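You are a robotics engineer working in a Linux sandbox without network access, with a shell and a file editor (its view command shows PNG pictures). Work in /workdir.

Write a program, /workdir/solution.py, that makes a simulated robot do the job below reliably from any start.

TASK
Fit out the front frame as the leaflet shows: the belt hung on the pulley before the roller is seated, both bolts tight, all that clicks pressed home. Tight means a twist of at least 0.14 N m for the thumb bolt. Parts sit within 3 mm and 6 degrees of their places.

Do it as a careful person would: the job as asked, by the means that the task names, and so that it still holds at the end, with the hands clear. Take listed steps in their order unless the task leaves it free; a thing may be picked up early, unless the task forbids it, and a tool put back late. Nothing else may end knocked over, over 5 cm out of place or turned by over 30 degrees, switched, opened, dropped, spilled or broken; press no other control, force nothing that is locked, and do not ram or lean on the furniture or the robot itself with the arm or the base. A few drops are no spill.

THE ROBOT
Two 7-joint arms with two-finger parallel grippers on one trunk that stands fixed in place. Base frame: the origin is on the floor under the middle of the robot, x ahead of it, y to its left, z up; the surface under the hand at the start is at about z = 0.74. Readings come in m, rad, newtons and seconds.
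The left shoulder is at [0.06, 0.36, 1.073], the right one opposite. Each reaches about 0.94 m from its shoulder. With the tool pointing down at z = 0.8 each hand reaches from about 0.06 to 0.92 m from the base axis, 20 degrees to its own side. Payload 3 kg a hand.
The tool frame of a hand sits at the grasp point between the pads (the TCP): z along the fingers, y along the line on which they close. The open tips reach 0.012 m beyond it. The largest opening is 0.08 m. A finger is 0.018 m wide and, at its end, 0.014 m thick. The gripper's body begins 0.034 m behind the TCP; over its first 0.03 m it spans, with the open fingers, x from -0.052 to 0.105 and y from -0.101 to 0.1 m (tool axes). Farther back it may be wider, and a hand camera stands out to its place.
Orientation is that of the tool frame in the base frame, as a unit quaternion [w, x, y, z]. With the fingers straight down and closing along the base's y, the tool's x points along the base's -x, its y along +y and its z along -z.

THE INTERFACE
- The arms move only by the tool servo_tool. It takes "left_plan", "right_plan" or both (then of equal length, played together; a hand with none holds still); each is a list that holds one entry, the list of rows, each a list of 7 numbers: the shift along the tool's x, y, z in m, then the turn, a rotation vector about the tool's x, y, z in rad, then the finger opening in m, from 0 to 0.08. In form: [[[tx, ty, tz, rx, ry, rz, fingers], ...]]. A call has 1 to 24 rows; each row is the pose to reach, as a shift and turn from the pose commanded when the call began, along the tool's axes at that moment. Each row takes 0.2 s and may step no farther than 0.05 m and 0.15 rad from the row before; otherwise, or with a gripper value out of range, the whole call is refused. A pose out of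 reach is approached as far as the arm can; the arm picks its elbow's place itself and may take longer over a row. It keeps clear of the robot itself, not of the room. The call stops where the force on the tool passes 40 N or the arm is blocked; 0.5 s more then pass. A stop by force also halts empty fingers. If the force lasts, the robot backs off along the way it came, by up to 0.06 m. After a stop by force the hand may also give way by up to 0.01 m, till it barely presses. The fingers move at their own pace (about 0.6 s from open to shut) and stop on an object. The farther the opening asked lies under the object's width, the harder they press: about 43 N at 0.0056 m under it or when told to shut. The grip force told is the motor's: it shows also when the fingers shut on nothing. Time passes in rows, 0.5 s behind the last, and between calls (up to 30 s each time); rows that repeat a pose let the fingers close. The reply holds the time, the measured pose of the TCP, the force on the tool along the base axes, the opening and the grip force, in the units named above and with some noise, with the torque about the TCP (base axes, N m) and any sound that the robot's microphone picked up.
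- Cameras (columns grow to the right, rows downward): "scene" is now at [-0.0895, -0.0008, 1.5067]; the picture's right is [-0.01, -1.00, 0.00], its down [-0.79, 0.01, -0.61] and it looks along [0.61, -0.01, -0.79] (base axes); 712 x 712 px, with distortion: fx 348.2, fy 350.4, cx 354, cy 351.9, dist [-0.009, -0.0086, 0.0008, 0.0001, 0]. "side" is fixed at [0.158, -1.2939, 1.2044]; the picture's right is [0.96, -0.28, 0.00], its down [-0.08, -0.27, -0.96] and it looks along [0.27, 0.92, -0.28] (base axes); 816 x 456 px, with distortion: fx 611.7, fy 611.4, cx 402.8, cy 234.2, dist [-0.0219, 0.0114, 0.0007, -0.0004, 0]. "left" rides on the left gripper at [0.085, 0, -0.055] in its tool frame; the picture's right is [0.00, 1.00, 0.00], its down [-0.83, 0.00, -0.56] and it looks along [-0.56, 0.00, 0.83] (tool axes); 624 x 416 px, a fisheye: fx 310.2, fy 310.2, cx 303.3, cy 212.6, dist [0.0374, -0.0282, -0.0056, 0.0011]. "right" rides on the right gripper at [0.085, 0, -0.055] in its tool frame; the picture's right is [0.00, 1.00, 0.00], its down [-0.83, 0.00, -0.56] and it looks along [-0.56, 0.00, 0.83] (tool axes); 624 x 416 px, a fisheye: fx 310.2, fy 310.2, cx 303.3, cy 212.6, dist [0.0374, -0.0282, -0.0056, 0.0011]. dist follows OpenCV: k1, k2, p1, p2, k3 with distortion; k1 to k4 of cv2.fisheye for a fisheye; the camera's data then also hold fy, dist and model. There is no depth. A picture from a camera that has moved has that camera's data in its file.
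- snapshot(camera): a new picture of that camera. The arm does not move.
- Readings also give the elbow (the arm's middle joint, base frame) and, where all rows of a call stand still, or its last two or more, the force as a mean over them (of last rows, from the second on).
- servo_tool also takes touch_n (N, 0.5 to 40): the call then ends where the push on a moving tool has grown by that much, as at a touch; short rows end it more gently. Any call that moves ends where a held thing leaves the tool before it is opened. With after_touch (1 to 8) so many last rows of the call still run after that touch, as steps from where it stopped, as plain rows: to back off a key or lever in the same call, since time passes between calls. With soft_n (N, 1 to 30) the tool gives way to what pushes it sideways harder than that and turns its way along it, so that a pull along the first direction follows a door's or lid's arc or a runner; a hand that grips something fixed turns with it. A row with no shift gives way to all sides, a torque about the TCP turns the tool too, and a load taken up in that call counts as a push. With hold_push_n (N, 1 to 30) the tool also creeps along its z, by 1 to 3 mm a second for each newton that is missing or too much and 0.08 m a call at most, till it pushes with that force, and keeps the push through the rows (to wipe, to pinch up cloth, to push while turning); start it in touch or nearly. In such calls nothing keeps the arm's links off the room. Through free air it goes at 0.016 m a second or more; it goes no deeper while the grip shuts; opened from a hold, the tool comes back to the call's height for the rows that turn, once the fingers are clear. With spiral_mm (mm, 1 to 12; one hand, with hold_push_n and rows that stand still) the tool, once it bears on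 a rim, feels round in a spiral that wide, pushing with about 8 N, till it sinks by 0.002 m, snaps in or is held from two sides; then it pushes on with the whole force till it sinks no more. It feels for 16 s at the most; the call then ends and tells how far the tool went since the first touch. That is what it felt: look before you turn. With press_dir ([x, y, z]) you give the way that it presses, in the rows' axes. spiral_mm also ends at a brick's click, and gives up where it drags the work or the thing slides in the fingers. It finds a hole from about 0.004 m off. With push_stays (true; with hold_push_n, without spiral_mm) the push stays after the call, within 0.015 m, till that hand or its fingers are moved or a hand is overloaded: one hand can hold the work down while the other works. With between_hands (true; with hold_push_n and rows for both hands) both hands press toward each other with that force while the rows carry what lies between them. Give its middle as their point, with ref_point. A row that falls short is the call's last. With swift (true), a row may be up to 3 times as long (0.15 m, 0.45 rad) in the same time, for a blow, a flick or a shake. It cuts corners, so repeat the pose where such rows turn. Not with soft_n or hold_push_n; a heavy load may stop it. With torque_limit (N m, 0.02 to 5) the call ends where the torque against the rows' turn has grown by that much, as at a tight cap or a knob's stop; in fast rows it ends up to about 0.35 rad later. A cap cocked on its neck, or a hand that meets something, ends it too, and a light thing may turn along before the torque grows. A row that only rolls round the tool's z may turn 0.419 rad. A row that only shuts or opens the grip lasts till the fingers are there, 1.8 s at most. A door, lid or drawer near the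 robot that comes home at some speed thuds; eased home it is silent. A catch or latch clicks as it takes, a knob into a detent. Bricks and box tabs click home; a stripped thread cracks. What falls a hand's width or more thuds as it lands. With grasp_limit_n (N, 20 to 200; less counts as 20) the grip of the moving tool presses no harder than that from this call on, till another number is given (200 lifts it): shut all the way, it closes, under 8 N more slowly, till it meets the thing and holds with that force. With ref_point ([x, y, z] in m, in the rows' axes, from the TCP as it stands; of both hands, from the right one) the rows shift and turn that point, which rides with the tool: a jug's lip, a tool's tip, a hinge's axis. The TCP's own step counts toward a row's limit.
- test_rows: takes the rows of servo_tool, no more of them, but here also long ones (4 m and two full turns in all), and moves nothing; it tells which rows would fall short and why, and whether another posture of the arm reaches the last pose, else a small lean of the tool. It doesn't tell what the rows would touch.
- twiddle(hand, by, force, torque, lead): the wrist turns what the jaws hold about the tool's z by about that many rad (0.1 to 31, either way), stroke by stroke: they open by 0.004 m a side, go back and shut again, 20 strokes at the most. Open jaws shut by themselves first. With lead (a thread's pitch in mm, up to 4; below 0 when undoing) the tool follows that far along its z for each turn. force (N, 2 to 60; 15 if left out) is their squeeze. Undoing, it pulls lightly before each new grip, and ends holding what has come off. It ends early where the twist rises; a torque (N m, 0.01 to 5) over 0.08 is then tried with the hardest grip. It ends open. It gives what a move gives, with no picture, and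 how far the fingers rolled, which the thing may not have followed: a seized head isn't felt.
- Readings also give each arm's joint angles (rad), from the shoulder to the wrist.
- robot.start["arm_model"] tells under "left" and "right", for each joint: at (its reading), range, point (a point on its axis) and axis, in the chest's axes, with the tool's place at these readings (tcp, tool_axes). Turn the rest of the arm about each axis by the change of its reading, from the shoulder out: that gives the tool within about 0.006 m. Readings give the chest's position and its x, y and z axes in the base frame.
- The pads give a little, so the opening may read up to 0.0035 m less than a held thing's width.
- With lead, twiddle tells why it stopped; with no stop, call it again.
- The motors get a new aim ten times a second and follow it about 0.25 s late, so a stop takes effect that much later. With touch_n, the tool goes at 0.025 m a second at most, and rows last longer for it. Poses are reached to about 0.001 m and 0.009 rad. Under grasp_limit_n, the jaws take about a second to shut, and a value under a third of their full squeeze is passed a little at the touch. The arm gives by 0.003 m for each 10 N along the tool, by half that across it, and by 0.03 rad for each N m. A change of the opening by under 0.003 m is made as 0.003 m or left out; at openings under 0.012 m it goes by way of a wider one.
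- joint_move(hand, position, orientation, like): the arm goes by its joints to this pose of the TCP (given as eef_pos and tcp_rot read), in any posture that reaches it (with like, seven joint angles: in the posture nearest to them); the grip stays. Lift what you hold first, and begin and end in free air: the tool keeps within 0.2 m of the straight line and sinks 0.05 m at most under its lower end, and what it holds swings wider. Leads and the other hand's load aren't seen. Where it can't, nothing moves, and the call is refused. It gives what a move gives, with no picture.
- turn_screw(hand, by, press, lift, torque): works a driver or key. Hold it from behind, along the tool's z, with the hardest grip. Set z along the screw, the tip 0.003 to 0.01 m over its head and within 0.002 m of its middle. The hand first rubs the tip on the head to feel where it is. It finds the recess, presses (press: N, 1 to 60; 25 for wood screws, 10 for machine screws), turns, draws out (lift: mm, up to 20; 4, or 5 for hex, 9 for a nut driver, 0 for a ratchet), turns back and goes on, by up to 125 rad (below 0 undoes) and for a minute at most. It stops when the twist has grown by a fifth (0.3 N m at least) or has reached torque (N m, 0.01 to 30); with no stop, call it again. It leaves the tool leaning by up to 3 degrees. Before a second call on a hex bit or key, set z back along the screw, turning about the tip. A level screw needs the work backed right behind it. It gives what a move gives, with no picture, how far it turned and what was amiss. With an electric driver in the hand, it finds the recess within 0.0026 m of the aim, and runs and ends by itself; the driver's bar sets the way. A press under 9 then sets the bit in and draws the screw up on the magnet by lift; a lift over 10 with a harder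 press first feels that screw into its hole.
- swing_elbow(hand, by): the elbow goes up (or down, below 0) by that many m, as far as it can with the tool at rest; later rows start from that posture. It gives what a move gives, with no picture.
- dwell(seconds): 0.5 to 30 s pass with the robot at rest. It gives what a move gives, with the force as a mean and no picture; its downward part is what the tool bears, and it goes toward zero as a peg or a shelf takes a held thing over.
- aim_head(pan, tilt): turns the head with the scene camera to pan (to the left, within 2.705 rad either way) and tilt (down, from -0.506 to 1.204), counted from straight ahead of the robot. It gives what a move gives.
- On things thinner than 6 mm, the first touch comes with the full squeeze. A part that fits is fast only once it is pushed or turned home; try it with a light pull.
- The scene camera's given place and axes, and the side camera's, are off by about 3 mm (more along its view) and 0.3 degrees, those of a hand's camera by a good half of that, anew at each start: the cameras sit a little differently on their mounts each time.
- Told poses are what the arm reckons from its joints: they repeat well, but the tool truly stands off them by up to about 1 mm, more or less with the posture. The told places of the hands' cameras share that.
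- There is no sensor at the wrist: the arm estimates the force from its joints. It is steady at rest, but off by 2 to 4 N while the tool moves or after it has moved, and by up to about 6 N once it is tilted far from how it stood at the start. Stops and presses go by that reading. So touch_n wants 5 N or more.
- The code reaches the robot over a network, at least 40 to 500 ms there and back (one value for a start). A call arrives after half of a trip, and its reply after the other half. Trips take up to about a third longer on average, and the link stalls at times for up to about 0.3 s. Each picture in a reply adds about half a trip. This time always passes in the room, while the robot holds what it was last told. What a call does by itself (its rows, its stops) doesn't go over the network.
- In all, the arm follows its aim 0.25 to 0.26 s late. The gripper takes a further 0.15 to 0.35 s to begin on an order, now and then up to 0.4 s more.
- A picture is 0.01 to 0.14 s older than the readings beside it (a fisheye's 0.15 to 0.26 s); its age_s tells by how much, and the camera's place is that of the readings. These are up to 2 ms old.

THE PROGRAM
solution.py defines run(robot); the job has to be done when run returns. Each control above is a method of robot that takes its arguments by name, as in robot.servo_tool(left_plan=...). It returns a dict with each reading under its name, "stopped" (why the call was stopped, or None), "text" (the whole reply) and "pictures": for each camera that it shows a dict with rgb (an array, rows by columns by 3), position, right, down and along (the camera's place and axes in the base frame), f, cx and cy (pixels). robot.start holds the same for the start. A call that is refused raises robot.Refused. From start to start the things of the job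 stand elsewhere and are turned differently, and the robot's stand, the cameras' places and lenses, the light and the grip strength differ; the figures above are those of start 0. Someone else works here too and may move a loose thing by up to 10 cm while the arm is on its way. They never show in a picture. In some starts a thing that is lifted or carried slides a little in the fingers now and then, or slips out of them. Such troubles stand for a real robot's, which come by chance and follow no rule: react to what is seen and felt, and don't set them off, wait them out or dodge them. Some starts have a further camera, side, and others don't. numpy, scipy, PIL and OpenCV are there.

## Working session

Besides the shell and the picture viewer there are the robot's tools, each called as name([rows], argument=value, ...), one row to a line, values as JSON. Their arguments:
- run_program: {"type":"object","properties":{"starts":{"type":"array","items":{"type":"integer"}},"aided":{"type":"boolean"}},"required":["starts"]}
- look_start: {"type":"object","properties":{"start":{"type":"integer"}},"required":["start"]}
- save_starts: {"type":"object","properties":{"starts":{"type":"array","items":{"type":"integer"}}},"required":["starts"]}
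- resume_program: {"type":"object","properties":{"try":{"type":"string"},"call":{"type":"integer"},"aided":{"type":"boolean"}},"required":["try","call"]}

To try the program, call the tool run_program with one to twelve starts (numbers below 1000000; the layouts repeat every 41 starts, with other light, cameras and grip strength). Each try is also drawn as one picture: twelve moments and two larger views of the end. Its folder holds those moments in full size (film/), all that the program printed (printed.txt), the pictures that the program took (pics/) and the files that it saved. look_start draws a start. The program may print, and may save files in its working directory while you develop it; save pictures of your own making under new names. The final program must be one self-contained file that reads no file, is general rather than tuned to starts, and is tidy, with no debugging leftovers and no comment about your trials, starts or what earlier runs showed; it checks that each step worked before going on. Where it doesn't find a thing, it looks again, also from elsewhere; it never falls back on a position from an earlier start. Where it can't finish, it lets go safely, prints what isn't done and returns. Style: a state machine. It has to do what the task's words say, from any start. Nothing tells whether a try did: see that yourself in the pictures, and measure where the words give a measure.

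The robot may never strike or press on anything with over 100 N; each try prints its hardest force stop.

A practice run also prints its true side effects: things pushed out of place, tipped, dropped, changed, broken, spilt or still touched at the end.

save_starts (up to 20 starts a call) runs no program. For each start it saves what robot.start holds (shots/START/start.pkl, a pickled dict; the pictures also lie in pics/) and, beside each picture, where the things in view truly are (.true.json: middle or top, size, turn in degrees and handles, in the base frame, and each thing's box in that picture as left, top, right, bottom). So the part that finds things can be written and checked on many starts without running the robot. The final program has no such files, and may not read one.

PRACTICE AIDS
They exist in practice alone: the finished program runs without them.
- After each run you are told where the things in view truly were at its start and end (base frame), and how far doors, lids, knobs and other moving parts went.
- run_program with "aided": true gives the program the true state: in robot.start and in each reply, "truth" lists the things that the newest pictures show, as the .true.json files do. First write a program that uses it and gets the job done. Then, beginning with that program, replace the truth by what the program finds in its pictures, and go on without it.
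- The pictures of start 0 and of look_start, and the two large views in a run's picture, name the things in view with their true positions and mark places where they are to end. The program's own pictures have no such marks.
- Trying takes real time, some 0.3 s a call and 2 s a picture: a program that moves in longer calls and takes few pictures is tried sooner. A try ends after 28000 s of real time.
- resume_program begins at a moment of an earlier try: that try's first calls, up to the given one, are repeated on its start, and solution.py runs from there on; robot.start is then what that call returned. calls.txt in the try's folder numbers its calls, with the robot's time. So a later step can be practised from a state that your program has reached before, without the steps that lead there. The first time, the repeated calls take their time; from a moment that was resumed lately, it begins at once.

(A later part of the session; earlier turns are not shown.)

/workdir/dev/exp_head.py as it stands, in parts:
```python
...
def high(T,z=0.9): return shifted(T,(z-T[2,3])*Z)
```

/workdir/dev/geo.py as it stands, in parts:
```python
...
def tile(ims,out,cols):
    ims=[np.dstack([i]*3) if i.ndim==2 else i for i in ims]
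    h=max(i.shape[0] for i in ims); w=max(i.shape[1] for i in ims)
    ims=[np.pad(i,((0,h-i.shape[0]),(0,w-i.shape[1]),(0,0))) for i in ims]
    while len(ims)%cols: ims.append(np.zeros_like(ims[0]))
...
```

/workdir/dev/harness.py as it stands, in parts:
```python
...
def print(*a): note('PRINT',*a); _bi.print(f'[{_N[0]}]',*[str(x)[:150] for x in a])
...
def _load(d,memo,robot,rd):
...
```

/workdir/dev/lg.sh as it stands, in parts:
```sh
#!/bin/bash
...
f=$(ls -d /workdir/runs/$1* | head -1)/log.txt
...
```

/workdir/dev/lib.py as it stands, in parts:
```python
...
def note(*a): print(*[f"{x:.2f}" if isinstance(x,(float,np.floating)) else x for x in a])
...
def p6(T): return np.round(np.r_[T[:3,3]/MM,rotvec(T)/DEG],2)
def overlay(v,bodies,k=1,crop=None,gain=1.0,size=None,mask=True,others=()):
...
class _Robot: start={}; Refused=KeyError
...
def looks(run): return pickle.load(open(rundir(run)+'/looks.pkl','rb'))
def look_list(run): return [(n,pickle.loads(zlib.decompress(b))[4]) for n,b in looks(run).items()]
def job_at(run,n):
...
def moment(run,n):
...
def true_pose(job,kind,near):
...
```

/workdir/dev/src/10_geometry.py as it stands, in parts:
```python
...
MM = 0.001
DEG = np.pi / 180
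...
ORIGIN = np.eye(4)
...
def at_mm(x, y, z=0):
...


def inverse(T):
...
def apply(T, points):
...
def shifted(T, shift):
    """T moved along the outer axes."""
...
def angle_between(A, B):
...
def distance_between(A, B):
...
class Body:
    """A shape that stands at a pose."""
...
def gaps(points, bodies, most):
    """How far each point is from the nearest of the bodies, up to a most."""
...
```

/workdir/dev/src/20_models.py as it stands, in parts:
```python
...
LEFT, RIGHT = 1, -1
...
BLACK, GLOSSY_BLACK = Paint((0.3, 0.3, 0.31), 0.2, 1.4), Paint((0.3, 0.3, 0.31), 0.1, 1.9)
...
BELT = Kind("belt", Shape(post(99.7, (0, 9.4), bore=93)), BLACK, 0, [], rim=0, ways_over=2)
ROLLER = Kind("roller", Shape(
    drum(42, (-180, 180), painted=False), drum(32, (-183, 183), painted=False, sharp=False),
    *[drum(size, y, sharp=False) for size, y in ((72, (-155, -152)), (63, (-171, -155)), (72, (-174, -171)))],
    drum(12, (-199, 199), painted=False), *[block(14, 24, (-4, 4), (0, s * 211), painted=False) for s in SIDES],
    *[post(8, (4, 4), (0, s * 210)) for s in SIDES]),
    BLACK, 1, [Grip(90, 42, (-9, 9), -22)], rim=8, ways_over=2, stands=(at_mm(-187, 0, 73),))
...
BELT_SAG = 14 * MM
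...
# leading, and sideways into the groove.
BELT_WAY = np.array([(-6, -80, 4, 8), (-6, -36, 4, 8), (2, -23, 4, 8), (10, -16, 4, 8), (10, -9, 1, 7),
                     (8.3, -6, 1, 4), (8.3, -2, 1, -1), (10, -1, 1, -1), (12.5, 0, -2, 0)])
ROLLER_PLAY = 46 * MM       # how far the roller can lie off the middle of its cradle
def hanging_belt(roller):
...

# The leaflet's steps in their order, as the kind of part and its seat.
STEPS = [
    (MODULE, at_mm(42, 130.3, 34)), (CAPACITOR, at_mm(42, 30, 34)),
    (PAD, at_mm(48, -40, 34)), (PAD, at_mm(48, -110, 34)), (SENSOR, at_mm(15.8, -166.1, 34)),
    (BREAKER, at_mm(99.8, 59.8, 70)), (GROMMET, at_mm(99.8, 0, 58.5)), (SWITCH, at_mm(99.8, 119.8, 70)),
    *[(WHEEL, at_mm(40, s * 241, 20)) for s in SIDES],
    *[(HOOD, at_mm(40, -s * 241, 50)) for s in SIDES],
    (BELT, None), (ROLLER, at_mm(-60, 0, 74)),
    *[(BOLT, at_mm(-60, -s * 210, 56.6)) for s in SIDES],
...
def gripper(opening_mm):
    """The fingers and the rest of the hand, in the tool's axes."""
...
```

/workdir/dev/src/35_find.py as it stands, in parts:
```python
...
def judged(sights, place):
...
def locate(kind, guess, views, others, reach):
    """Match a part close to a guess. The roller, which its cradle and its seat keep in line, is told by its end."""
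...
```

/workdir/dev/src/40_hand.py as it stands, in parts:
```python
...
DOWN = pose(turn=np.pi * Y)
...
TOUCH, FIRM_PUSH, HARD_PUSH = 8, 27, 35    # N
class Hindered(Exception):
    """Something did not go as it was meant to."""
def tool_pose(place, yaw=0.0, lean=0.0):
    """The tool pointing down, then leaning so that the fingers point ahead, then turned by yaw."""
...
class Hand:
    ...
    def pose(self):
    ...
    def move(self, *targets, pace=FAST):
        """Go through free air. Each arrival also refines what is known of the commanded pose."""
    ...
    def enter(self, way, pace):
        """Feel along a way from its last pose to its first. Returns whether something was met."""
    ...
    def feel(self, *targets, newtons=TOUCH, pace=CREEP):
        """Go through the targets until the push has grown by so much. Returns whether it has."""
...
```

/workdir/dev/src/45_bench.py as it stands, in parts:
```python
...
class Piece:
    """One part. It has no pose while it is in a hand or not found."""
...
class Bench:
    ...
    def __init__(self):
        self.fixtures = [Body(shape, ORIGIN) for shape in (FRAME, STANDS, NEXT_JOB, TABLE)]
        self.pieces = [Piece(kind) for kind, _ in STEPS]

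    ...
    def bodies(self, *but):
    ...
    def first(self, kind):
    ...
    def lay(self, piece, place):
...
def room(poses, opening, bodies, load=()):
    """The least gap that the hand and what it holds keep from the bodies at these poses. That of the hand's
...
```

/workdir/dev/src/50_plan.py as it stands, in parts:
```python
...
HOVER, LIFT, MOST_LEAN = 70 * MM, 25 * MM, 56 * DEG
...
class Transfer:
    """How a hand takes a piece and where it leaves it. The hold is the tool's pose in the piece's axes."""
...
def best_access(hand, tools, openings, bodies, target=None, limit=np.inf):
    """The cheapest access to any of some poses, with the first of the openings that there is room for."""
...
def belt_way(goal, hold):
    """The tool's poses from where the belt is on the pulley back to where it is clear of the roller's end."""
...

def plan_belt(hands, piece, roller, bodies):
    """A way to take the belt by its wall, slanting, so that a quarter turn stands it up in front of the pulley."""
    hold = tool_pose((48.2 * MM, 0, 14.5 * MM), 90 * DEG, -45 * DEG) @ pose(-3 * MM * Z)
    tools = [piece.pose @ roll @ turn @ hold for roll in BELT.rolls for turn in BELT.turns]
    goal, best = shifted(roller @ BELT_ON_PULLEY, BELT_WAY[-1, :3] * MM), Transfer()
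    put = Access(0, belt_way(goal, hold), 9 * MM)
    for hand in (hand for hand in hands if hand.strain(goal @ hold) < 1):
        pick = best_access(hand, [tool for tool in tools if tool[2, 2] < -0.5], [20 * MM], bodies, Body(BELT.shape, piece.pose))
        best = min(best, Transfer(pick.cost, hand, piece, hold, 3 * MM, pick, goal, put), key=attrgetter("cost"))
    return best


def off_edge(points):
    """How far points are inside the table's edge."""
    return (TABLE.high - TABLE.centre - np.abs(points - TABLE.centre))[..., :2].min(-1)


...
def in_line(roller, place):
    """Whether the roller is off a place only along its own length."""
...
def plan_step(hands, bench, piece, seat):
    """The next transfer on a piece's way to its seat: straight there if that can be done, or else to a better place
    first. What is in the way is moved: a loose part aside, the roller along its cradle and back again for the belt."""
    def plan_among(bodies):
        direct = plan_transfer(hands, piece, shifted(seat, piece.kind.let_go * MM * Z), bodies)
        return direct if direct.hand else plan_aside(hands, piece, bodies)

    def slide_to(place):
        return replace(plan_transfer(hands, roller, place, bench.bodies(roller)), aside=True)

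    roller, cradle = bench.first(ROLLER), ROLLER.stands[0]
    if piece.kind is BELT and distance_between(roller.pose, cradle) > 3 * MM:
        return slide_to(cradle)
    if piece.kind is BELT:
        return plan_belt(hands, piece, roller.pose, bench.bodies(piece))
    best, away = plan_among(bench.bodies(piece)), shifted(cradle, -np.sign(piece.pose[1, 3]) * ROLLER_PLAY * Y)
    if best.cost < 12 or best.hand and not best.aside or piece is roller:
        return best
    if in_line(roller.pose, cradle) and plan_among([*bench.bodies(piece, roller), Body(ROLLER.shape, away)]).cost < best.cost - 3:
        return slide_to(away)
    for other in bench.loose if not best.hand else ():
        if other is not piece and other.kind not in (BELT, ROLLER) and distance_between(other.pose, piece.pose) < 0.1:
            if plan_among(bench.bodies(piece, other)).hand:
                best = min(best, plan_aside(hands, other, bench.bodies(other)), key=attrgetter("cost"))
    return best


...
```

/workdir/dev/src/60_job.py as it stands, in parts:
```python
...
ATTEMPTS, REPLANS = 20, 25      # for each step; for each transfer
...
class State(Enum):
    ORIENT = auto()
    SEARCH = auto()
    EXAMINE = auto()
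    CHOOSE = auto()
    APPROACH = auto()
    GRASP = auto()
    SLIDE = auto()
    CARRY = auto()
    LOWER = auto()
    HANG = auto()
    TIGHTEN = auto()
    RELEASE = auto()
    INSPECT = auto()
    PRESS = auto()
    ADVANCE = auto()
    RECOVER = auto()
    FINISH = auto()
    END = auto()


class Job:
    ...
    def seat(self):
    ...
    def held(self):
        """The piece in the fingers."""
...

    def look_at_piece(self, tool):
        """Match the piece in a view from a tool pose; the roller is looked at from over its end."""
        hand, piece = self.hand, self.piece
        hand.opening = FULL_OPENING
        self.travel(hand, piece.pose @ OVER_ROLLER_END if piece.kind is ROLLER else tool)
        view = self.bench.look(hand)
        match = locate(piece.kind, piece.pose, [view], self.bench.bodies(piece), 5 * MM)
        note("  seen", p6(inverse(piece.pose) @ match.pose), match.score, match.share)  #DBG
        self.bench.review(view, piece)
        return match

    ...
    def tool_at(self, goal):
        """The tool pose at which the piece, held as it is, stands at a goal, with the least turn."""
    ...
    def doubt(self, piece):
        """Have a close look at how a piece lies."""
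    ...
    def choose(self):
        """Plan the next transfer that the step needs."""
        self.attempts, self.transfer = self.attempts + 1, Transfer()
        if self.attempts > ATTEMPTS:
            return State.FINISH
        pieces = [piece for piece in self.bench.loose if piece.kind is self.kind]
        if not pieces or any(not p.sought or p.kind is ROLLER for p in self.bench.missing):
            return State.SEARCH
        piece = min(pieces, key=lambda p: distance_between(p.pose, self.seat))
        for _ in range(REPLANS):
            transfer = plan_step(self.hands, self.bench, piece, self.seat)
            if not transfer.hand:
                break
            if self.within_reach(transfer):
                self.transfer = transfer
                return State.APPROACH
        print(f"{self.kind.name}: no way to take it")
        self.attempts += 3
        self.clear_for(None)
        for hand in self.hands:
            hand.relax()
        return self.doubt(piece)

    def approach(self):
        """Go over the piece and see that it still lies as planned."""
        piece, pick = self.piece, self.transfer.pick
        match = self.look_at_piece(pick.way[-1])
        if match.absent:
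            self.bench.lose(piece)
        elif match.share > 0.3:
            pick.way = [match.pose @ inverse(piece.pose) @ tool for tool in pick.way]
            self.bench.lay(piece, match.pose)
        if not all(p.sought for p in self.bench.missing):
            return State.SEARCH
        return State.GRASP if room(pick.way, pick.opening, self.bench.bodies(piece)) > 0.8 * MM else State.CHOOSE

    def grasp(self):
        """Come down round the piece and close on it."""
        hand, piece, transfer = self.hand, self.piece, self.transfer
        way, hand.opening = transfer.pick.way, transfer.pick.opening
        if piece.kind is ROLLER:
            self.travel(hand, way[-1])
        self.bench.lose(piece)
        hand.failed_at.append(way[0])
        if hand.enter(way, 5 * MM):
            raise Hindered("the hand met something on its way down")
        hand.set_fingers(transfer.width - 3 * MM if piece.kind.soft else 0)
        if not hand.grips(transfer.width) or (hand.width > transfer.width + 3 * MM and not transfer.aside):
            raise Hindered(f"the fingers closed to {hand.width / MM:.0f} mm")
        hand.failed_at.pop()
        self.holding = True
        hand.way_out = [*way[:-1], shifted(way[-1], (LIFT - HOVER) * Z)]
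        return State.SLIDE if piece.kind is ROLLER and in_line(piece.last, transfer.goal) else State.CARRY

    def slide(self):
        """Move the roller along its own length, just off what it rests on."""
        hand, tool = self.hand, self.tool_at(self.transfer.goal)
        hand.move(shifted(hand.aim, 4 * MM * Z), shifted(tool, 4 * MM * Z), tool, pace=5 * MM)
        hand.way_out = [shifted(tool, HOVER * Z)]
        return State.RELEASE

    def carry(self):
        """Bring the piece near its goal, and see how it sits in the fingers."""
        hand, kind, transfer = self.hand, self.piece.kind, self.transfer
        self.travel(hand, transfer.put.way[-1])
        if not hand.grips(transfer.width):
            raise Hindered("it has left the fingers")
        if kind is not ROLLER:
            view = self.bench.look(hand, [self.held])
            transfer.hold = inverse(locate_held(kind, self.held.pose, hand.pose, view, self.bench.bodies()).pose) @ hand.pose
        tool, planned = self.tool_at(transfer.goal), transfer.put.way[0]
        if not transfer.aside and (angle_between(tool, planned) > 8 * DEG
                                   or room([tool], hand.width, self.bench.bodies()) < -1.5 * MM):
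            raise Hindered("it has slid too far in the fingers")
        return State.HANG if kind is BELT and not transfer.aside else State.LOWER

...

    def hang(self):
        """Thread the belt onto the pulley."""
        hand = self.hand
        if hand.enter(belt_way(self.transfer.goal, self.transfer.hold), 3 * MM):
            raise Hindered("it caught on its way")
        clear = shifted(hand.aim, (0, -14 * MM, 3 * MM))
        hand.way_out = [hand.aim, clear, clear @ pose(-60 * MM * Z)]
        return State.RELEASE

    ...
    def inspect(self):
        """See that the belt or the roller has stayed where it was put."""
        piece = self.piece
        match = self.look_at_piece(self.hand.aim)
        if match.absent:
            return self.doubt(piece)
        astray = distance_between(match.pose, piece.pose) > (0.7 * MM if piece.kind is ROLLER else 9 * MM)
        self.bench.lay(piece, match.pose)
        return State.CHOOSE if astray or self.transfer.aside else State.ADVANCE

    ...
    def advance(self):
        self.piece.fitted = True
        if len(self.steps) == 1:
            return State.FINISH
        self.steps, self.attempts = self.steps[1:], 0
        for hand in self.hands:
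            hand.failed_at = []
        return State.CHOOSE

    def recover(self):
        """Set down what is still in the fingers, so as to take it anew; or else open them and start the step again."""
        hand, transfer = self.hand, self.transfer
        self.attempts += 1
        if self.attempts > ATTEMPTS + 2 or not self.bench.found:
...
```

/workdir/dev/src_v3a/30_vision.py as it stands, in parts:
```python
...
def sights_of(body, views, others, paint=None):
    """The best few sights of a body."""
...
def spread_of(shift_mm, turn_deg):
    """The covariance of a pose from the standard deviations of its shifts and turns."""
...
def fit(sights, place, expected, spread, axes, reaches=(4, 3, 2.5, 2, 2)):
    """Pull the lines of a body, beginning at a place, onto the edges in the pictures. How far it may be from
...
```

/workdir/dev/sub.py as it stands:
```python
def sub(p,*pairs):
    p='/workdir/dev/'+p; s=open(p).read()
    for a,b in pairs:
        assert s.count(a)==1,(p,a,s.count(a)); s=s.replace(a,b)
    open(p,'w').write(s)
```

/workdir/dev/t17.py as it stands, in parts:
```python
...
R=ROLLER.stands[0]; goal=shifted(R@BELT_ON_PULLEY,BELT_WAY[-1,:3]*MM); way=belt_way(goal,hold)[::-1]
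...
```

```bash
cd /workdir/dev; cat > t29.py <<'E'
from lib import *
import lib; lib.note=lambda *a:0
for run in sys.argv[1:]:
  for n,st in look_list(run):
    if st not in('APPROACH','INSPECT'): continue
    d=pickle.loads(zlib.decompress(looks(run)[n])); job=lib._load(d[3],{},lib._Robot(),d[2])
    if job.kind is not ROLLER: continue
    job,v=moment(run,n); R=job.bench.first(ROLLER); B=job.bench.first(BELT)
    rp=locate(ROLLER,R.pose,[v],job.bench.bodies(R),5*MM).pose; R.pose=rp
    h=hanging_belt(rp); m=locate(BELT,h,[v],job.bench.bodies(B),5*MM)
    c=lambda T:(apply(T,BELT.shape.centre)/MM).round(1)
    P=m.pose
    for _ in range(3):
        s=sights_of(Body(BELT.shape,P),[v],job.bench.bodies(B),BLACK); P,_=fit(s,P,P,spread_of(2,3),pose(apply(P,BELT.shape.centre)))
    t=true_pose(job,BELT,h)
    print(run,n,st,'true',t and ((t[0]/MM).round(),t[1:]),'settle',c(m.pose),round(m.score,2),round(m.share,2),round(angle_between(m.pose,h)/DEG,1),'6dof',c(P),round(judged(s,P).score,2),(P[:3,2]/DEG)[[0,2]].round(1))
E
OMP_NUM_THREADS=1 python t29.py 021_start7 021_start8 021_start9 021_start14; OMP_NUM_THREADS=1 python t17.py
```

```text
021_start7 597 APPROACH true (array([-187., -176.,   62.]), (3.0, 90)) settle [-188.7 -172.8   59. ] 1.24 0.89 6.1 6dof [-188.8 -173.1   58.6] 1.36 [5.3 0.3]
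021_start7 608 INSPECT true (array([ -60., -176.,   63.]), (3.0, 90)) settle [ -61.5 -169.8   59.9] 1.23 0.76 8.7 6dof [ -62.  -169.5   58.4] 1.31 [ 7.8 -0.6]
021_start8 462 APPROACH true (array([-187., -177.,   62.]), (8.0, 96)) settle [-187.9 -173.4   59. ] 1.25 0.92 1.5 6dof [-187.6 -176.    61.5] 1.53 [ 1.9 -3.1]
021_start8 473 INSPECT true (array([ -60., -177.,   63.]), (8.0, 94)) settle [ -54.3 -158.1   60. ] 0.75 0.67 2.9 6dof [ -53.6 -156.4   57.6] 0.75 [3.5 1.7]
021_start9 460 APPROACH true (array([-186., -159.,   62.]), (3.0, 95)) settle [-185.9 -159.9   59. ] 1.48 0.71 9.1 6dof [-185.9 -159.5   62. ] 1.71 [-12.1  -3.5]
021_start9 471 INSPECT true (array([ -65., -160.,   62.]), (-1.0, 93)) settle [ -66.3 -159.5   59.9] 1.47 0.71 8.6 6dof [ -65.5 -160.4   61.8] 1.57 [-8.2 -1.9]
021_start14 277 APPROACH true (array([-187., -177.,   63.]), (-10.0, 95)) settle [-187.7 -165.7   59. ] 1.01 0.77 4.0 6dof [-187.7 -166.5   59.5] 0.99 [-5.  -0.9]
021_start14 288 INSPECT true (array([ -75., -187.,   48.]), (6.0, 111)) settle [ -52.7 -163.4   60. ] 0.69 0.62 9.2 6dof [ -51.7 -160.7   58.3] 0.6 [-11.   -1.4]
[-145.3 -210.9   84.2] finger/frame 10.8 finger/roller 13.8 body/frame 30.0 body/roller 30.0 ring/roller 20.7
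[-137.3 -197.9   84.2] finger/frame 5.6 finger/roller 10.9 body/frame 23.2 body/roller 22.4 ring/roller 12.2
[-129.3 -190.9   84.2] finger/frame 6.0 finger/roller 6.5 body/frame 21.2 body/roller 17.7 ring/roller 10.3
[-129.3 -183.9   81.2] finger/frame 9.2 finger/roller 4.6 body/frame 15.3 body/roller 9.8 ring/roller 5.2
[-131.  -180.9   81.2] finger/frame 11.6 finger/roller 3.8 body/frame 15.0 body/roller 6.8 ring/roller 2.9
[-131.  -176.9   81.2] finger/frame 12.8 finger/roller 2.3 body/frame 14.8 body/roller 6.8 ring/roller 2.6
[-129.3 -175.9   81.2] finger/frame 13.8 finger/roller 2.3 body/frame 14.5 body/roller 6.8 ring/roller 2.7
[-126.8 -174.9   78.2] finger/frame 12.8 finger/roller 2.5 body/frame 10.8 body/roller 3.8 ring/roller 2.7

[-126.8 -188.9   81.2] finger/frame 6.5 finger/roller 1.8 body/frame 10.8 body/roller 3.8 ring/roller -1.3
[-131.2 -231.4  123.3] finger/frame 6.5 finger/roller 5.7 body/frame 19.8 body/roller 8.1 ring/roller -2.1
```

```bash
cd /workdir/dev; grep -n -A16 "def release" src_v2/60_job.py; sed -n 139,141p src_v2/20_models.py; grep -n "^def \|^class " src/10_geometry.py src/30_vision.py | cut -d: -f3- | tr '\n' ' '; cat > a.py <<'E'
from lib import *
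ims=[]
for run,n in (('021_start7',540),('021_start7',547),('021_start7',553),('021_start7',557)):
    job,v=moment(run,n)
    ims.append(overlay(v,[],1.3,gain=1.5,mask=False))
tile(ims,'/tmp/a.png',2)
E
OMP_NUM_THREADS=1 python a.py
```

```text
273:    def release(self):
274-        hand, piece = self.hand, self.piece
275-        hand.set_fingers(self.transfer.put.opening + max(hand.width - self.transfer.width, 0) * self.holding)
276-        self.holding = False
277-        self.bench.lay(piece, self.transfer.goal if self.transfer.aside else self.seat)
278-        if piece.kind is BELT:
279-            hand.move(hand.aim @ pose(-HOVER * Z), pace=SLOW / 2)
280-        else:
281-            hand.move(shifted(hand.aim, 50 * MM * Z), pace=SLOW)
282-        return State.INSPECT
283-
284-    def inspect(self):
285-        """See that the piece has stayed where it was put."""
286-        piece, kind = self.piece, self.piece.kind
287-        view, match = self.look_at_piece(self.hand.aim)
288-        if match.absent or self.transfer.aside:
289-            piece.lose(piece.pose)
BELT_WAY = np.array([(-10, -80, 3), (-10, -35, 3), (-2, -22, 3), (3, -22, 3), (6, -17, 2), (7, -4, 1), (10, -1, 0),
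                     (13, 1, 0)]) * MM

def pose(shift=(0, 0, 0), turn=(0, 0, 0)): def at_mm(x, y, z=0): def inverse(T): def apply(T, points): def apply_each(poses, points): def shifted(T, shift): def turned(T, turn, about): def rotvec(T): def angle_between(A, B): def distance_between(A, B): def tilt_of(T): def blend(A, B, share): def unit(v): def swing(start, end): def adjoint(T): def ticks(reach, step): def grid(*axes): class Solid: def span(middle, size): def block(size_x, size_y, z, at=(0, 0), **more): def post(diameter, z, at=(0, 0), **more): def drum(diameter, y, height=0, **more): def spot(diameter, x, height): class Shape: class Body: def hidden(eye, points, bodies, grow=1 * MM): def gaps(points, bodies, most): class View: class Sight: def sights_of(body, views, others, paint=None): def agreement(sights, poses): def best_shift(sights, place, shifts): def spread_of(shift_mm, turn_deg): def fit(sights, place, expected, spread, axes, reaches=(4, 3, 2.5, 2, 2)): class Camera: 
```

View /tmp/a.png

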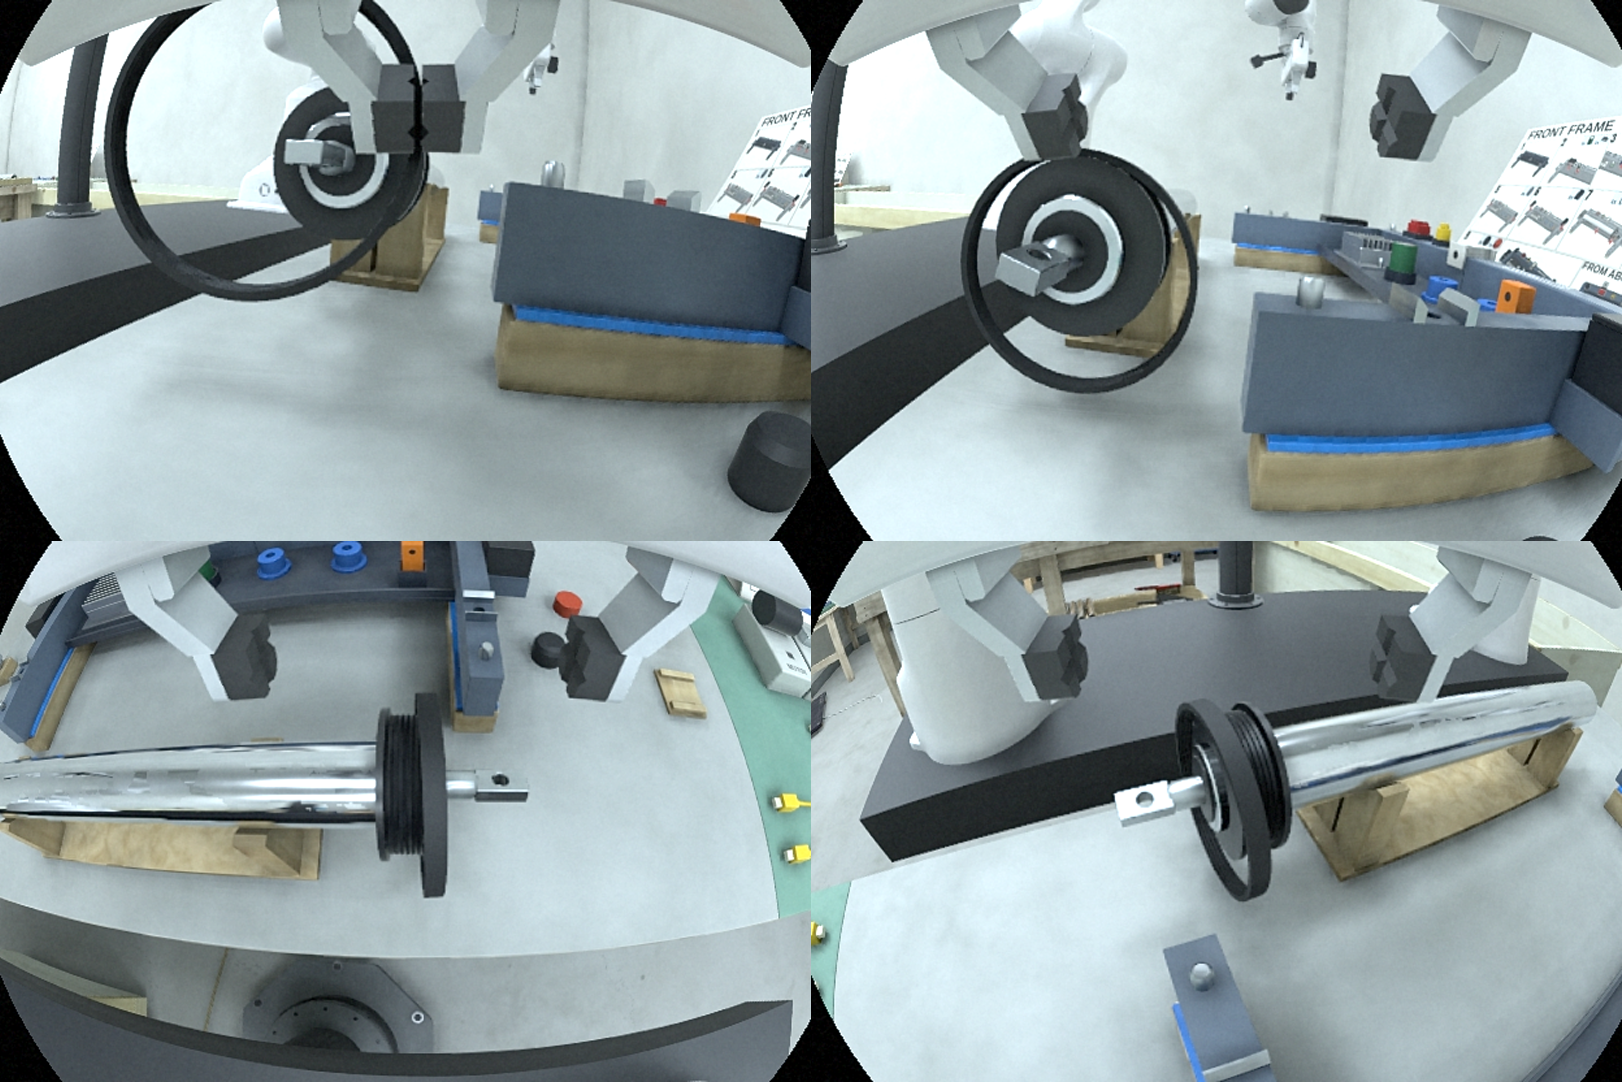

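```bash
cd /workdir/dev; cat > t29.py <<'E'
from lib import *
import lib; lib.note=lambda *a:0
for run,n in (('021_start7',553),('021_start7',557),('021_start7',560),('021_start7',620),*[('021_start9',n) for n,s in look_list('021_start9') if s=='EXAMINE' and 417<n<445]):
    job,v=moment(run,n); R=job.bench.first(ROLLER); B=job.bench.first(BELT)
    r=locate(ROLLER,R.pose,[v],job.bench.bodies(R),5*MM); rp=R.pose=r.pose
    h=hanging_belt(rp); m=locate(BELT,h,[v],job.bench.bodies(B),15*MM)
    c=lambda T:(apply(T,BELT.shape.centre)/MM).round(1)
    t=true_pose(job,BELT,h); s0=locate(BELT,h,[v],job.bench.bodies(B),1.5*MM)
    print(run,n,(v.eye/MM).round(),'roller',round(rp[1,3]/MM,1),round(r.score,2),'true',t and ((t[0]/MM).round(),t[1:]),'settle',c(m.pose),round(m.score,2),round(m.share,2),round(angle_between(m.pose,h)/DEG,1),'near',c(s0.pose),round(s0.score,2))
E
OMP_NUM_THREADS=1 python t29.py
```

```text
021_start7 553 [-267. -171.  244.] roller 0.4 0.95 true (array([-187., -176.,   62.]), (3.0, 90)) settle [-186.8 -176.6   59. ] 1.7 0.53 2.9 near [-184.9 -166.1   59. ] 0.79
021_start7 557 [ -56. -218.  202.] roller 0.3 1.72 true (array([-187., -176.,   62.]), (3.0, 90)) settle [-189.8 -175.2   59. ] 1.65 0.87 3.1 near [-190.2 -165.7   59. ] 0.95
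021_start7 560 [-81. -80. 202.] roller 0.3 0.53 true (array([-187., -176.,   62.]), (3.0, 90)) settle [-188.2 -180.1   59. ] 1.63 0.54 5.2 near [-187.1 -166.    59. ] 0.8
021_start7 620 [-148. -190.  235.] roller 0.1 1.55 true (array([ -60., -176.,   63.]), (3.0, 90)) settle [ -58.5 -175.7   60. ] 1.5 0.81 2.5 near [ -59.1 -166.1   60. ] 1.03
021_start9 423 [-263. -152.  244.] roller -1.3 1.1 true (array([-186., -159.,   62.]), (3.0, 95)) settle [-180.2 -172.6   59. ] 1.01 0.64 0.8 near [-184.  -164.9   59. ] 0.82
021_start9 427 [ -55. -198.  203.] roller -0.8 1.56 true (array([-186., -159.,   62.]), (3.0, 95)) settle [-189.8 -170.    59. ] 1.22 0.63 1.1 near [-188.3 -163.3   59. ] 1.21
021_start9 430 [-81. -61. 204.] roller -1.1 0.88 true (array([-186., -159.,   62.]), (3.0, 95)) settle [-187.1 -167.6   59. ] 1.3 0.63 3.6 near [-187.8 -167.4   59. ] 1.25
021_start9 437 [-263. -160.  249.] roller -0.9 1.09 true (array([-186., -159.,   62.]), (3.0, 95)) settle [-184.7 -169.8   59. ] 0.87 0.67 2.6 near [-184.8 -163.6   59. ] 0.79
021_start9 441 [ -55. -109.  206.] roller -1.1 1.33 true (array([-186., -159.,   62.]), (3.0, 95)) settle [-190.1 -168.3   59. ] 1.25 0.6 5.1 near [-189.1 -167.9   59. ] 1.29
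021_start9 444 [ -79. -248.  207.] roller -1.0 1.27 true (array([-186., -159.,   62.]), (3.0, 95)) settle [-189.8 -158.4   59. ] 1.14 0.61 8.3 near [-187.8 -161.8   59. ] 1.13
```

```bash
cd /workdir/dev; grep "examined belt" ../runs/021_start9/log.txt | cut -c1-140; cat > a.py <<'E'
from sub import sub
sub('src/20_models.py',
("""BELT_WAY = np.array([(-6, -80, 4, 8), (-6, -36, 4, 8), (2, -23, 4, 8), (10, -16, 4, 8), (10, -9, 1, 7),
                     (8.3, -6, 1, 4), (8.3, -2, 1, -1), (10, -1, 1, -1), (12.5, 0, -2, 0)])""",
"""BELT_WAY = np.array([(-6, -80, 4, 8), (-6, -36, 4, 8), (2, -23, 4, 8), (9, -16, 4, 8), (9, -9, 1, 7),
                     (7.8, -6, 1, 4), (7.8, -2, 1, -1), (9, -1, 0, -1), (11.5, 1, 0, 0)])"""),
("""# The leaflet's steps in their order, as the kind of part and its seat.
""","""# The leaflet's steps in their order, as the kind of part and its seat. The belt's seat rides on the roller,
# and the belt is seen to once more when that has been moved.
"""),
("(BELT, None), (ROLLER, at_mm(-60, 0, 74)),","(BELT, None), (ROLLER, at_mm(-60, 0, 74)), (BELT, None),"))
sub('src/45_bench.py',("[Piece(kind) for kind, _ in STEPS]","[Piece(kind) for kind, _ in STEPS if kind is not BELT] + [Piece(BELT)]"))
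sub('src/50_plan.py',
("def plan_belt(","def plan_threading("),
('''def off_edge(points):''','''def round_roller(belt, roller):
    """Whether the belt stands or hangs round the roller."""
    x, y, z = apply(inverse(roller) @ belt, BELT.shape.centre)
    return np.hypot(x, z) < 42 * MM and abs(y) < ROLLER.shape.high[1] and abs(belt[2, 2]) < 0.7


def in_groove(belt, seat):
    off = apply(belt - seat, BELT.shape.centre)
    note("  belt off", (off / MM).round(1), np.arccos(abs(belt[:3, 2] @ seat[:3, 2])) / DEG)  #DBG
    return np.linalg.norm(off) < 2.6 * MM and abs(belt[:3, 2] @ seat[:3, 2]) > np.cos(5 * DEG)


def plan_rehanging(hands, piece, seat, bodies):
    """A way to take the belt by its two edges where it is round the roller, and to shift it into the groove."""
    alike, best = [roll @ turn for roll in BELT.rolls for turn in BELT.turns], Transfer()
    goal = min((seat @ turn for turn in alike), key=lambda place: angle_between(place, piece.pose))
    edges = at_mm(0, 0, 4.7) @ pose(turn=-90 * DEG * X) @ tool_pose((51 * MM, 0, 12 * MM), 0, -15 * DEG)
    for hand, turn, yaw in itertools.product(hands, alike, (0, np.pi)):
        hold = turn @ edges @ pose(turn=yaw * Z)
        lean = 8 * (1 + (goal @ hold)[2, 2])
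        pick = best_access(hand, [piece.pose @ hold], [24 * MM, 16 * MM], bodies, limit=best.cost - lean)
        put = best_access(hand, [goal @ hold], [18 * MM], bodies, limit=best.cost - lean - pick.cost) if pick.way else pick
        best = min(best, Transfer(lean + pick.cost + put.cost, hand, piece, hold, 9 * MM, pick, goal, put), key=attrgetter("cost"))
    return best


def off_edge(points):'''),
('''    if piece.kind is BELT and distance_between(roller.pose, cradle) > 3 * MM:
        return slide_to(cradle)
    if piece.kind is BELT:
        return plan_belt(hands, piece, roller.pose, bench.bodies(piece))
''','''    if piece.kind is BELT:
        if round_roller(piece.pose, roller.pose) or roller.fitted:
            return plan_rehanging(hands, piece, seat, bench.bodies(piece))
        if distance_between(roller.pose, cradle) > 3 * MM:
            return slide_to(cradle)
        return plan_threading(hands, piece, roller.pose, bench.bodies(piece))
'''))
sub('src/60_job.py',
("    HANG = auto()","    THREAD = auto()"),
("return State.HANG if","return State.THREAD if"),
('''    def look_at_piece(self, tool):
        """Match the piece in a view from a tool pose; the roller is looked at from over its end."""
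        hand, piece = self.hand, self.piece
''','''    def look_at(self, piece, tool=None):
        """Match a piece in a view from a tool pose; the roller is looked at from over its end."""
        hand = self.hand
'''),
("self.look_at_piece(pick.way[-1])","self.look_at(piece, pick.way[-1])"),
('''        for _ in range(REPLANS):
''','''        if self.kind is BELT and in_groove(piece.pose, self.seat):
            self.transfer.piece = piece
            return State.ADVANCE
        for _ in range(REPLANS):
'''),
('''        return State.SLIDE if piece.kind is ROLLER and in_line(piece.last, transfer.goal) else State.CARRY

    def slide(self):
        """Move the roller along its own length, just off what it rests on."""
        hand, tool = self.hand, self.tool_at(self.transfer.goal)
        hand.move(shifted(hand.aim, 4 * MM * Z), shifted(tool, 4 * MM * Z), tool, pace=5 * MM)
        hand.way_out = [shifted(tool, HOVER * Z)]
        return State.RELEASE
''','''        if piece.kind is BELT and round_roller(piece.last, self.bench.first(ROLLER).pose):
            return State.REHANG
        return State.SLIDE if piece.kind is ROLLER and in_line(piece.last, transfer.goal) else State.CARRY

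    def slide(self):
        """Move the roller along its own length, just off what it rests on."""
        hand, tool = self.hand, self.tool_at(self.transfer.goal)
        hand.move(shifted(hand.aim, 4 * MM * Z), shifted(tool, 4 * MM * Z), tool, pace=5 * MM)
        hand.way_out = [shifted(tool, HOVER * Z)]
        return State.RELEASE

    def rehang(self):
        """Raise the belt till it is evenly round the roller, move it along to the groove and lower it."""
        hand, tool = self.hand, self.transfer.put.way[0]
        rise = apply(self.transfer.goal - self.held.pose, BELT.shape.centre) * (1, 0, 1) + BELT_SAG * Z
        hand.feel(shifted(hand.aim, rise), shifted(tool, BELT_SAG * Z), tool, newtons=2 * TOUCH)
        hand.way_out = [shifted(hand.aim, HOVER * Z)]
        return State.RELEASE
'''),
("    SLIDE = auto()\n","    SLIDE = auto()\n    REHANG = auto()\n"),
('''    def hang(self):
        """Thread the belt onto the pulley."""
        hand = self.hand
        if hand.enter(belt_way(self.transfer.goal, self.transfer.hold), 3 * MM):
            raise Hindered("it caught on its way")
        clear = shifted(hand.aim, (0, -14 * MM, 3 * MM))
        hand.way_out = [hand.aim, clear, clear @ pose(-60 * MM * Z)]
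''','''    def thread(self):
        """Thread the belt onto the pulley."""
        hand, way = self.hand, belt_way(self.transfer.goal, self.transfer.hold)
        if hand.enter(way, 3 * MM) and distance_between(hand.pose, way[0]) > 5 * MM:
            raise Hindered("it caught on its way")
        hand.way_out = [hand.aim @ pose(-back * MM * Z) for back in (8, 16, 70)]
'''),
('''        """See that the belt or the roller has stayed where it was put."""
        piece = self.piece
        match = self.look_at_piece(self.hand.aim)
        if match.absent:
            return self.doubt(piece)
        astray = distance_between(match.pose, piece.pose) > (0.7 * MM if piece.kind is ROLLER else 9 * MM)
        self.bench.lay(piece, match.pose)
''','''        """See that the roller has stayed where it was put, and then the belt if that has been handled."""
        roller = self.bench.first(ROLLER)
        match = self.look_at(roller)
        if match.absent:
            return self.doubt(roller)
        astray = distance_between(match.pose, roller.pose) > 0.7 * MM
        self.bench.lay(roller, match.pose)
        if self.piece is not roller:
            return self.doubt(self.piece)
'''),
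('''            hand.failed_at = []
        return State.CHOOSE
''','''            hand.failed_at = []
        belt = self.bench.first(BELT)
        if self.kind is BELT and belt.fitted:
            belt.fitted = False
            return self.doubt(belt)
        return State.CHOOSE
'''))
E
python a.py; cat > t30.py <<'E'
from lib import *
import lib; lib.note=lambda *a:0
job=job_at('021_start7',560); B=job.bench.first(BELT); R=job.bench.first(ROLLER)
def belt(c,yaw,tilt): return pose(np.array(c)*MM,yaw*DEG*Z)@pose(turn=tilt*DEG*X)@at_mm(0,0,-4.7)
for rp,cases in ((at_mm(-187,0,73),[((-187,-176,62),3,90),((-186,-159,62),3,95),((-216,-182,50),-13,95),((-187,-190,50),0,80),((-187,-135,50),10,100),((-170,-140,50),0,85),((-165,-186,50),0,90)]),(at_mm(-60,0,74),[((-60,-176,63),3,90),((-75,-187,48),6,111),((-75,-187,48),6,69),((-60,-135,50),0,90)])):
  R.pose=rp
  for c in cases:
    B.pose=belt(*c); t=time.time(); tf=plan_step(job.hands,job.bench,B,hanging_belt(rp))
    print(c,round_roller(B.pose,rp),tf.hand and (tf.hand.name,round(tf.cost,1),p6(tf.pick.way[0]@DOWN),p6(tf.put.way[0]@DOWN)[:3],round(room([tf.hold],.016,[Body(BELT.shape,ORIGIN)])/MM,1), round(gaps(apply(tf.hold,gripper(9)[1].skin),[Body(BELT.shape,ORIGIN)],.03).min()/MM,1)),round(time.time()-t,1))
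E
OMP_NUM_THREADS=1 python t30.py; cat build.py
```

```text
  examined belt [-187.0, -163.8, 62.2, -72.7, -64.6, -85.6] centre [-186. -159.   63.] tilt 85.54 1.52 1.00
  examined belt [-187.0, -163.5, 62.1, -58.1, 69.3, 59.1] centre [-186. -159.   63.] tilt 85.29 1.58 1.00
  examined belt [-186.8, -163.1, 62.2, -56.4, 70.4, 61.4] centre [-186. -159.   63.] tilt 84.70 1.56 1.00
  examined belt [-273.7, -138.1, 48.0, -13.1, 88.0, -0.7] centre [-269. -137.   48.] tilt 88.93 0.32 1.00
  examined belt [69.1, 221.4, 3.9, -16.4, 0.9, 179.2] centre [ 68. 221.   8.] tilt 10.49 0.00 0
  examined belt [-66.1, -164.3, 61.8, -60.8, 71.2, 65.7] centre [ -65. -160.   62.] tilt 86.97 1.53 0.67
((-187, -176, 62), 3, 90) True ('left', np.float64(5.6), array([-237.93, -178.67,   74.  ,   23.11,    0.61, -175.51]), array([-238.97, -163.  ,   65.6 ]), np.float64(3.3), np.float64(14.1)) 0.4
((-186, -159, 62), 3, 95) True ('right', np.float64(4.6), array([-135.02, -157.38,   73.95,  -23.2 ,    7.03, -174.7 ]), array([-137.53, -163.  ,   76.27]), np.float64(3.3), np.float64(14.1)) 0.4
((-216, -182, 50), -13, 95) True ('left', np.float64(4.1), array([-265.93, -171.55,   61.95,  -22.54,   -4.73,  164.87]), array([-238.97, -163.  ,   65.6 ]), np.float64(3.3), np.float64(14.1)) 0.4
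((-187, -190, 50), 0, 80) True ('right', np.float64(6.5), array([-136.  , -187.92,   61.82,   23.24,   15.44,  176.5 ]), array([-137.53, -163.  ,   76.27]), np.float64(3.3), np.float64(14.1)) 0.4
((-187, -135, 50), 10, 100) True None 0.4
((-170, -140, 50), 0, 85) True ('left', np.float64(4.3), array([-119.  , -138.95,   61.95,   -4.97,   14.99,   -0.65]), array([-137.53, -163.  ,   76.27]), np.float64(3.3), np.float64(14.1)) 0.4
((-165, -186, 50), 0, 90) True None 0.3
((-60, -176, 63), 3, 90) True ('right', np.float64(7.0), array([-106.09, -178.42,   87.79,   -0.  ,   -0.  , -177.  ]), array([-108.49, -163.  ,   79.83]), np.float64(3.3), np.float64(14.1)) 0.4
((-75, -187, 48), 6, 111) True None 0.4
((-75, -187, 48), 6, 69) True None 0.4
((-60, -135, 50), 0, 90) True ('right', np.float64(6.4), array([  -9.  , -135.  ,   62.  ,  -23.49,    0.  , -178.46]), array([ -10.53, -163.  ,   77.27]), np.float64(3.3), np.float64(14.1)) 0.5
"""build.py final | [skip=a,b] [stop=kind] [resume=RUN:CALL,...] [extra.py]: concatenate src/*.py into solution.py"""
import glob,sys,pickle,base64
src=''.join(open(f).read() for f in sorted(glob.glob('/workdir/dev/src/*.py')))
args=sys.argv[1:]
if args==['final']: src=''.join(l for l in src.splitlines(True) if '#DBG' not in l)
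else:
    src+='\n\n'; extra=''
    for a in args:
        if a.startswith('skip='): src+=f'SKIP={a[5:].split(",")}\n'
        elif a[0].isupper(): src+=a+'\n'
        elif a.startswith('stop='): src+=f'STOP={a[5:]!r}\n'
        elif a.startswith('resume='):
            out=[]
            for e in a[7:].split(','):
                run,n=e.split(':'); d=glob.glob(f'/workdir/runs/{run}*')[0]; n=int(n)
                clock=[float(l.split()[1]) for l in open(d+'/calls.txt') if l.split()[0]==str(n)][0]
                out.append((clock,n,base64.b64encode(pickle.load(open(d+'/states.pkl','rb'))[n]).decode()))
            src+=f'RESUME={out!r}\n'
        else: extra+='\n\n'+open('/workdir/dev/'+a).read()
    src+=open('/workdir/dev/harness.py').read()+extra
compile(src,'solution.py','exec')
open('/workdir/solution.py','w').write(src); print(len(src.splitlines()),'lines')
```

```bash
cd /workdir/dev; cat > a.py <<'E'
from sub import sub
import re
s=open('src/50_plan.py').read()
a=s.index('    edges = at_mm(0, 0, 4.7)'); b=s.index('def off_edge')
s=s[:a]+'''    for lean, hand, turn, yaw in itertools.product((15 * DEG, 45 * DEG, 75 * DEG), hands, alike, (0, np.pi)):
        pads = tool_pose((42 + 9 * (np.cos(lean) + np.sin(lean))) * MM * X, 0, -lean)
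        hold = turn @ pose(BELT.shape.centre, -90 * DEG * X) @ pads @ pose(-3 * MM * Z, yaw * Z)
        cost = 4 * lean + 8 * (1 + (piece.pose @ hold)[2, 2]) + 2 * (hand.side == LEFT)
        pick = best_access(hand, [piece.pose @ hold], [24 * MM, 16 * MM], bodies, limit=best.cost - cost)
        if pick.way:
            tools = [tool for tool in goal @ np.array(BELT.turns) @ hold if angle_between(tool, pick.way[0]) < 70 * DEG]
            put = best_access(hand, tools, [18 * MM], bodies)
            if cost + pick.cost + put.cost < best.cost:
                best = Transfer(cost + pick.cost + put.cost, hand, piece, hold, 9 * MM, pick, put.way[0] @ inverse(hold), put)
    return best


'''+s[b:]
open('src/50_plan.py','w').write(s)
sub('t30.py',("print(c,round_roller(B.pose,rp),tf.hand and (","print(c,*(tf.hand and ("),("p6(tf.pick.way[0]@DOWN),p6(tf.put.way[0]@DOWN)[:3]","p6(tf.pick.way[0])[:3].round(),tf.pick.way[0][:3,2],p6(tf.put.way[0]@DOWN)[:3].round(),tf.put.way[0][:3,2]"),("/MM,1)),round(time","/MM,1)) or ()),round(time"))
E
python a.py; OMP_NUM_THREADS=1 python t30.py; for s in 7 8 9 14; do grep -E "== (CHOOSE|APPROACH) belt" ../runs/021_start$s/log.txt | head -4 | cut -c1-110; done;  ./lg.sh 021_start8 420 450 250 | grep -v "TRUE\|test_rows"| cut -c1-250 | head -20
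```

```text
((-187, -176, 62), 3, 90) right 3.1 [-133. -173.   65.] [-0.26 -0.01 -0.97] [-134. -163.   68.] [-0.16  0.   -0.99] 3.1 9.2 1.0
((-186, -159, 62), 3, 95) right 2.3 [-135. -158.   79.] [-0.    0.09 -1.  ] [-134. -163.   68.] [-0.16  0.   -0.99] 3.1 9.2 1.0
((-216, -182, 50), -13, 95) left 4.6 [-268. -170.   53.] [ 0.27  0.02 -0.96] [-240. -163.   70.] [ 0.1  -0.   -0.99] 3.1 9.2 0.8
((-187, -190, 50), 0, 80) right 6.7 [-133. -190.   53.] [-0.26 -0.17 -0.95] [-134. -163.   68.] [-0.16  0.   -0.99] 3.1 9.2 0.9
((-187, -135, 50), 10, 100) right 6.6 [-136. -129.   66.] [-0.03  0.17 -0.98] [-134. -163.   68.] [-0.16  0.   -0.99] 3.1 9.2 0.9
((-170, -140, 50), 0, 85) right 3.9 [-119. -139.   67.] [ 0.   -0.09 -1.  ] [-134. -163.   68.] [-0.16  0.   -0.99] 3.1 9.2 0.9
((-165, -186, 50), 0, 90) right 6.0 [-126. -186.   92.] [ 0. -0. -1.] [-135. -163.   81.] [-0.41 -0.   -0.91] 3.3 27.9 0.9
((-60, -176, 63), 3, 90) right 2.2 [-105. -178.   92.] [-0.26 -0.01 -0.97] [-113. -163.   71.] [ 0.1  -0.   -0.99] 3.1 9.2 1.0
((-75, -187, 48), 6, 111) left 8.4 [-100. -208.   95.] [-0.29  0.32 -0.9 ] [-116. -163.   71.] [ 0.59 -0.   -0.81] 3.3 27.9 1.2
((-75, -187, 48), 6, 69) left 7.1 [-115. -176.   87.] [ 0.04 -0.36 -0.93] [-116. -163.   71.] [ 0.59 -0.   -0.81] 3.3 27.9 1.1
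((-60, -135, 50), 0, 90) right 4.8 [-114. -135.   53.] [ 0.26 -0.   -0.97] [-113. -163.   71.] [ 0.1  -0.   -0.99] 3.1 9.2 1.0
== CHOOSE belt after #520 try 0 cpu 300 wall 1279
== APPROACH belt after #522 try 1 cpu 300 wall 1281 | right cost 0.08 piece [-187.0, -46.2, 73.0, 0.0, 0.0, 0.
== CHOOSE belt after #532 try 1 cpu 300 wall 1295
== APPROACH belt after #533 try 2 cpu 301 wall 1295 | right cost 0.63 piece [-175.8, -390.6, -0.2, 0.0, 0.0, -
== CHOOSE belt after #410 try 0 cpu 115 wall 844
== APPROACH belt after #412 try 1 cpu 116 wall 847 | right cost 0.08 piece [-187.0, -46.1, 73.0, 0.0, 0.0, 0.0
== CHOOSE belt after #422 try 1 cpu 116 wall 862
== APPROACH belt after #423 try 2 cpu 116 wall 862 | right cost 2.02 piece [-176.5, -408.3, 0.1, 0.0, 0.0, -0.
== CHOOSE belt after #401 try 0 cpu 222 wall 999
== APPROACH belt after #403 try 1 cpu 222 wall 1001 | right cost 0.36 piece [-185.4, -385.7, -0.0, 0.0, 0.0, -
== CHOOSE belt after #417 try 1 cpu 223 wall 1036
== CHOOSE belt after #430 try 5 cpu 230 wall 1060
== CHOOSE belt after #236 try 0 cpu 42 wall 496
== APPROACH belt after #238 try 1 cpu 42 wall 498 | right cost 0.42 piece [-177.8, -372.2, 0.0, -0.0, 0.0, 0.0
== CHOOSE belt after #258 try 2 cpu 45 wall 553
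== APPROACH belt after #259 try 3 cpu 45 wall 554 | right cost 0.35 piece [253.8, -292.0, -0.0, -0.0, 0.0, -16
   #420 right rows=11 t=1014 p=[-186.8,-21.7,145.0] F=[0,-1,-4] w=48.6 g=0 
== INSPECT belt after #420 try 1 
   #421 right rows=8 t=1017 p=[-187.2,-170.3,142.1] F=[1,0,-2] w=79.5 g=0 
   #422 snapshot right  
  seen [0.0,-0.4,0.0,0.0,0.0,0.0] 1.61 1.00
== CHOOSE belt after #422 try 1 
== APPROACH belt after #423 try 2  | right cost 2.02 piece [-176.5,-408.3,0.1,0.0,0.0,-0.0] hold [48.2,2.1,16.6,-35.2,35.2,84.9] open 20.00 way 2 
   #424 right rows=12 t=1021 p=[-133.5,-430.8,86.2] F=[2,0,-2] w=79.5 g=0 
   #425 snapshot right  
  registered [0.0,-0.0,-0.0,0.0,0.0,0.0] score 0.00 points 0
  seen [0.2,-0.1,-0.0,0.0,-0.0,0.0] 1.81 0.78
== GRASP belt after #425 try 2 
   #426 right rows=20 touch_n=8 t=1027 p=[-132.1,-430.8,46.1] F=[2,-1,-3] w=20.4 g=0 the right forearm leant on something,up to 39 N | hardest press of base,trunk or arm so far: 38 N |  16 (right hand): the arm was blocked (forearm on something outsi
PRINT belt,grasp:  16 (right hand): the arm was blocked (forearm on something outside); the commanded pose is now the measured one
== RECOVER belt after #426 try 2 
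   #427 right rows=6 t=1028 p=[-132.3,-430.9,46.0] F=[1,-2,-3] w=20.4 g=0 hardest press of base,trunk or arm so far: 38 N
== CHOOSE belt after #427 try 3 
== SEARCH belt after #427 try 4 
   #428 right rows=8 t=1032 p=[-133.5,-430.9,86.8] F=[2,-1,-3] w=20.4 g=0 hardest press of base,trunk or arm so far: 38 N
   #430 right rows=9 t=1034 p=[-30.9,-282.7,162.8] F=[1,-2,-2] w=79.8 g=0 hardest press of base,trunk or arm so far: 38 N
```

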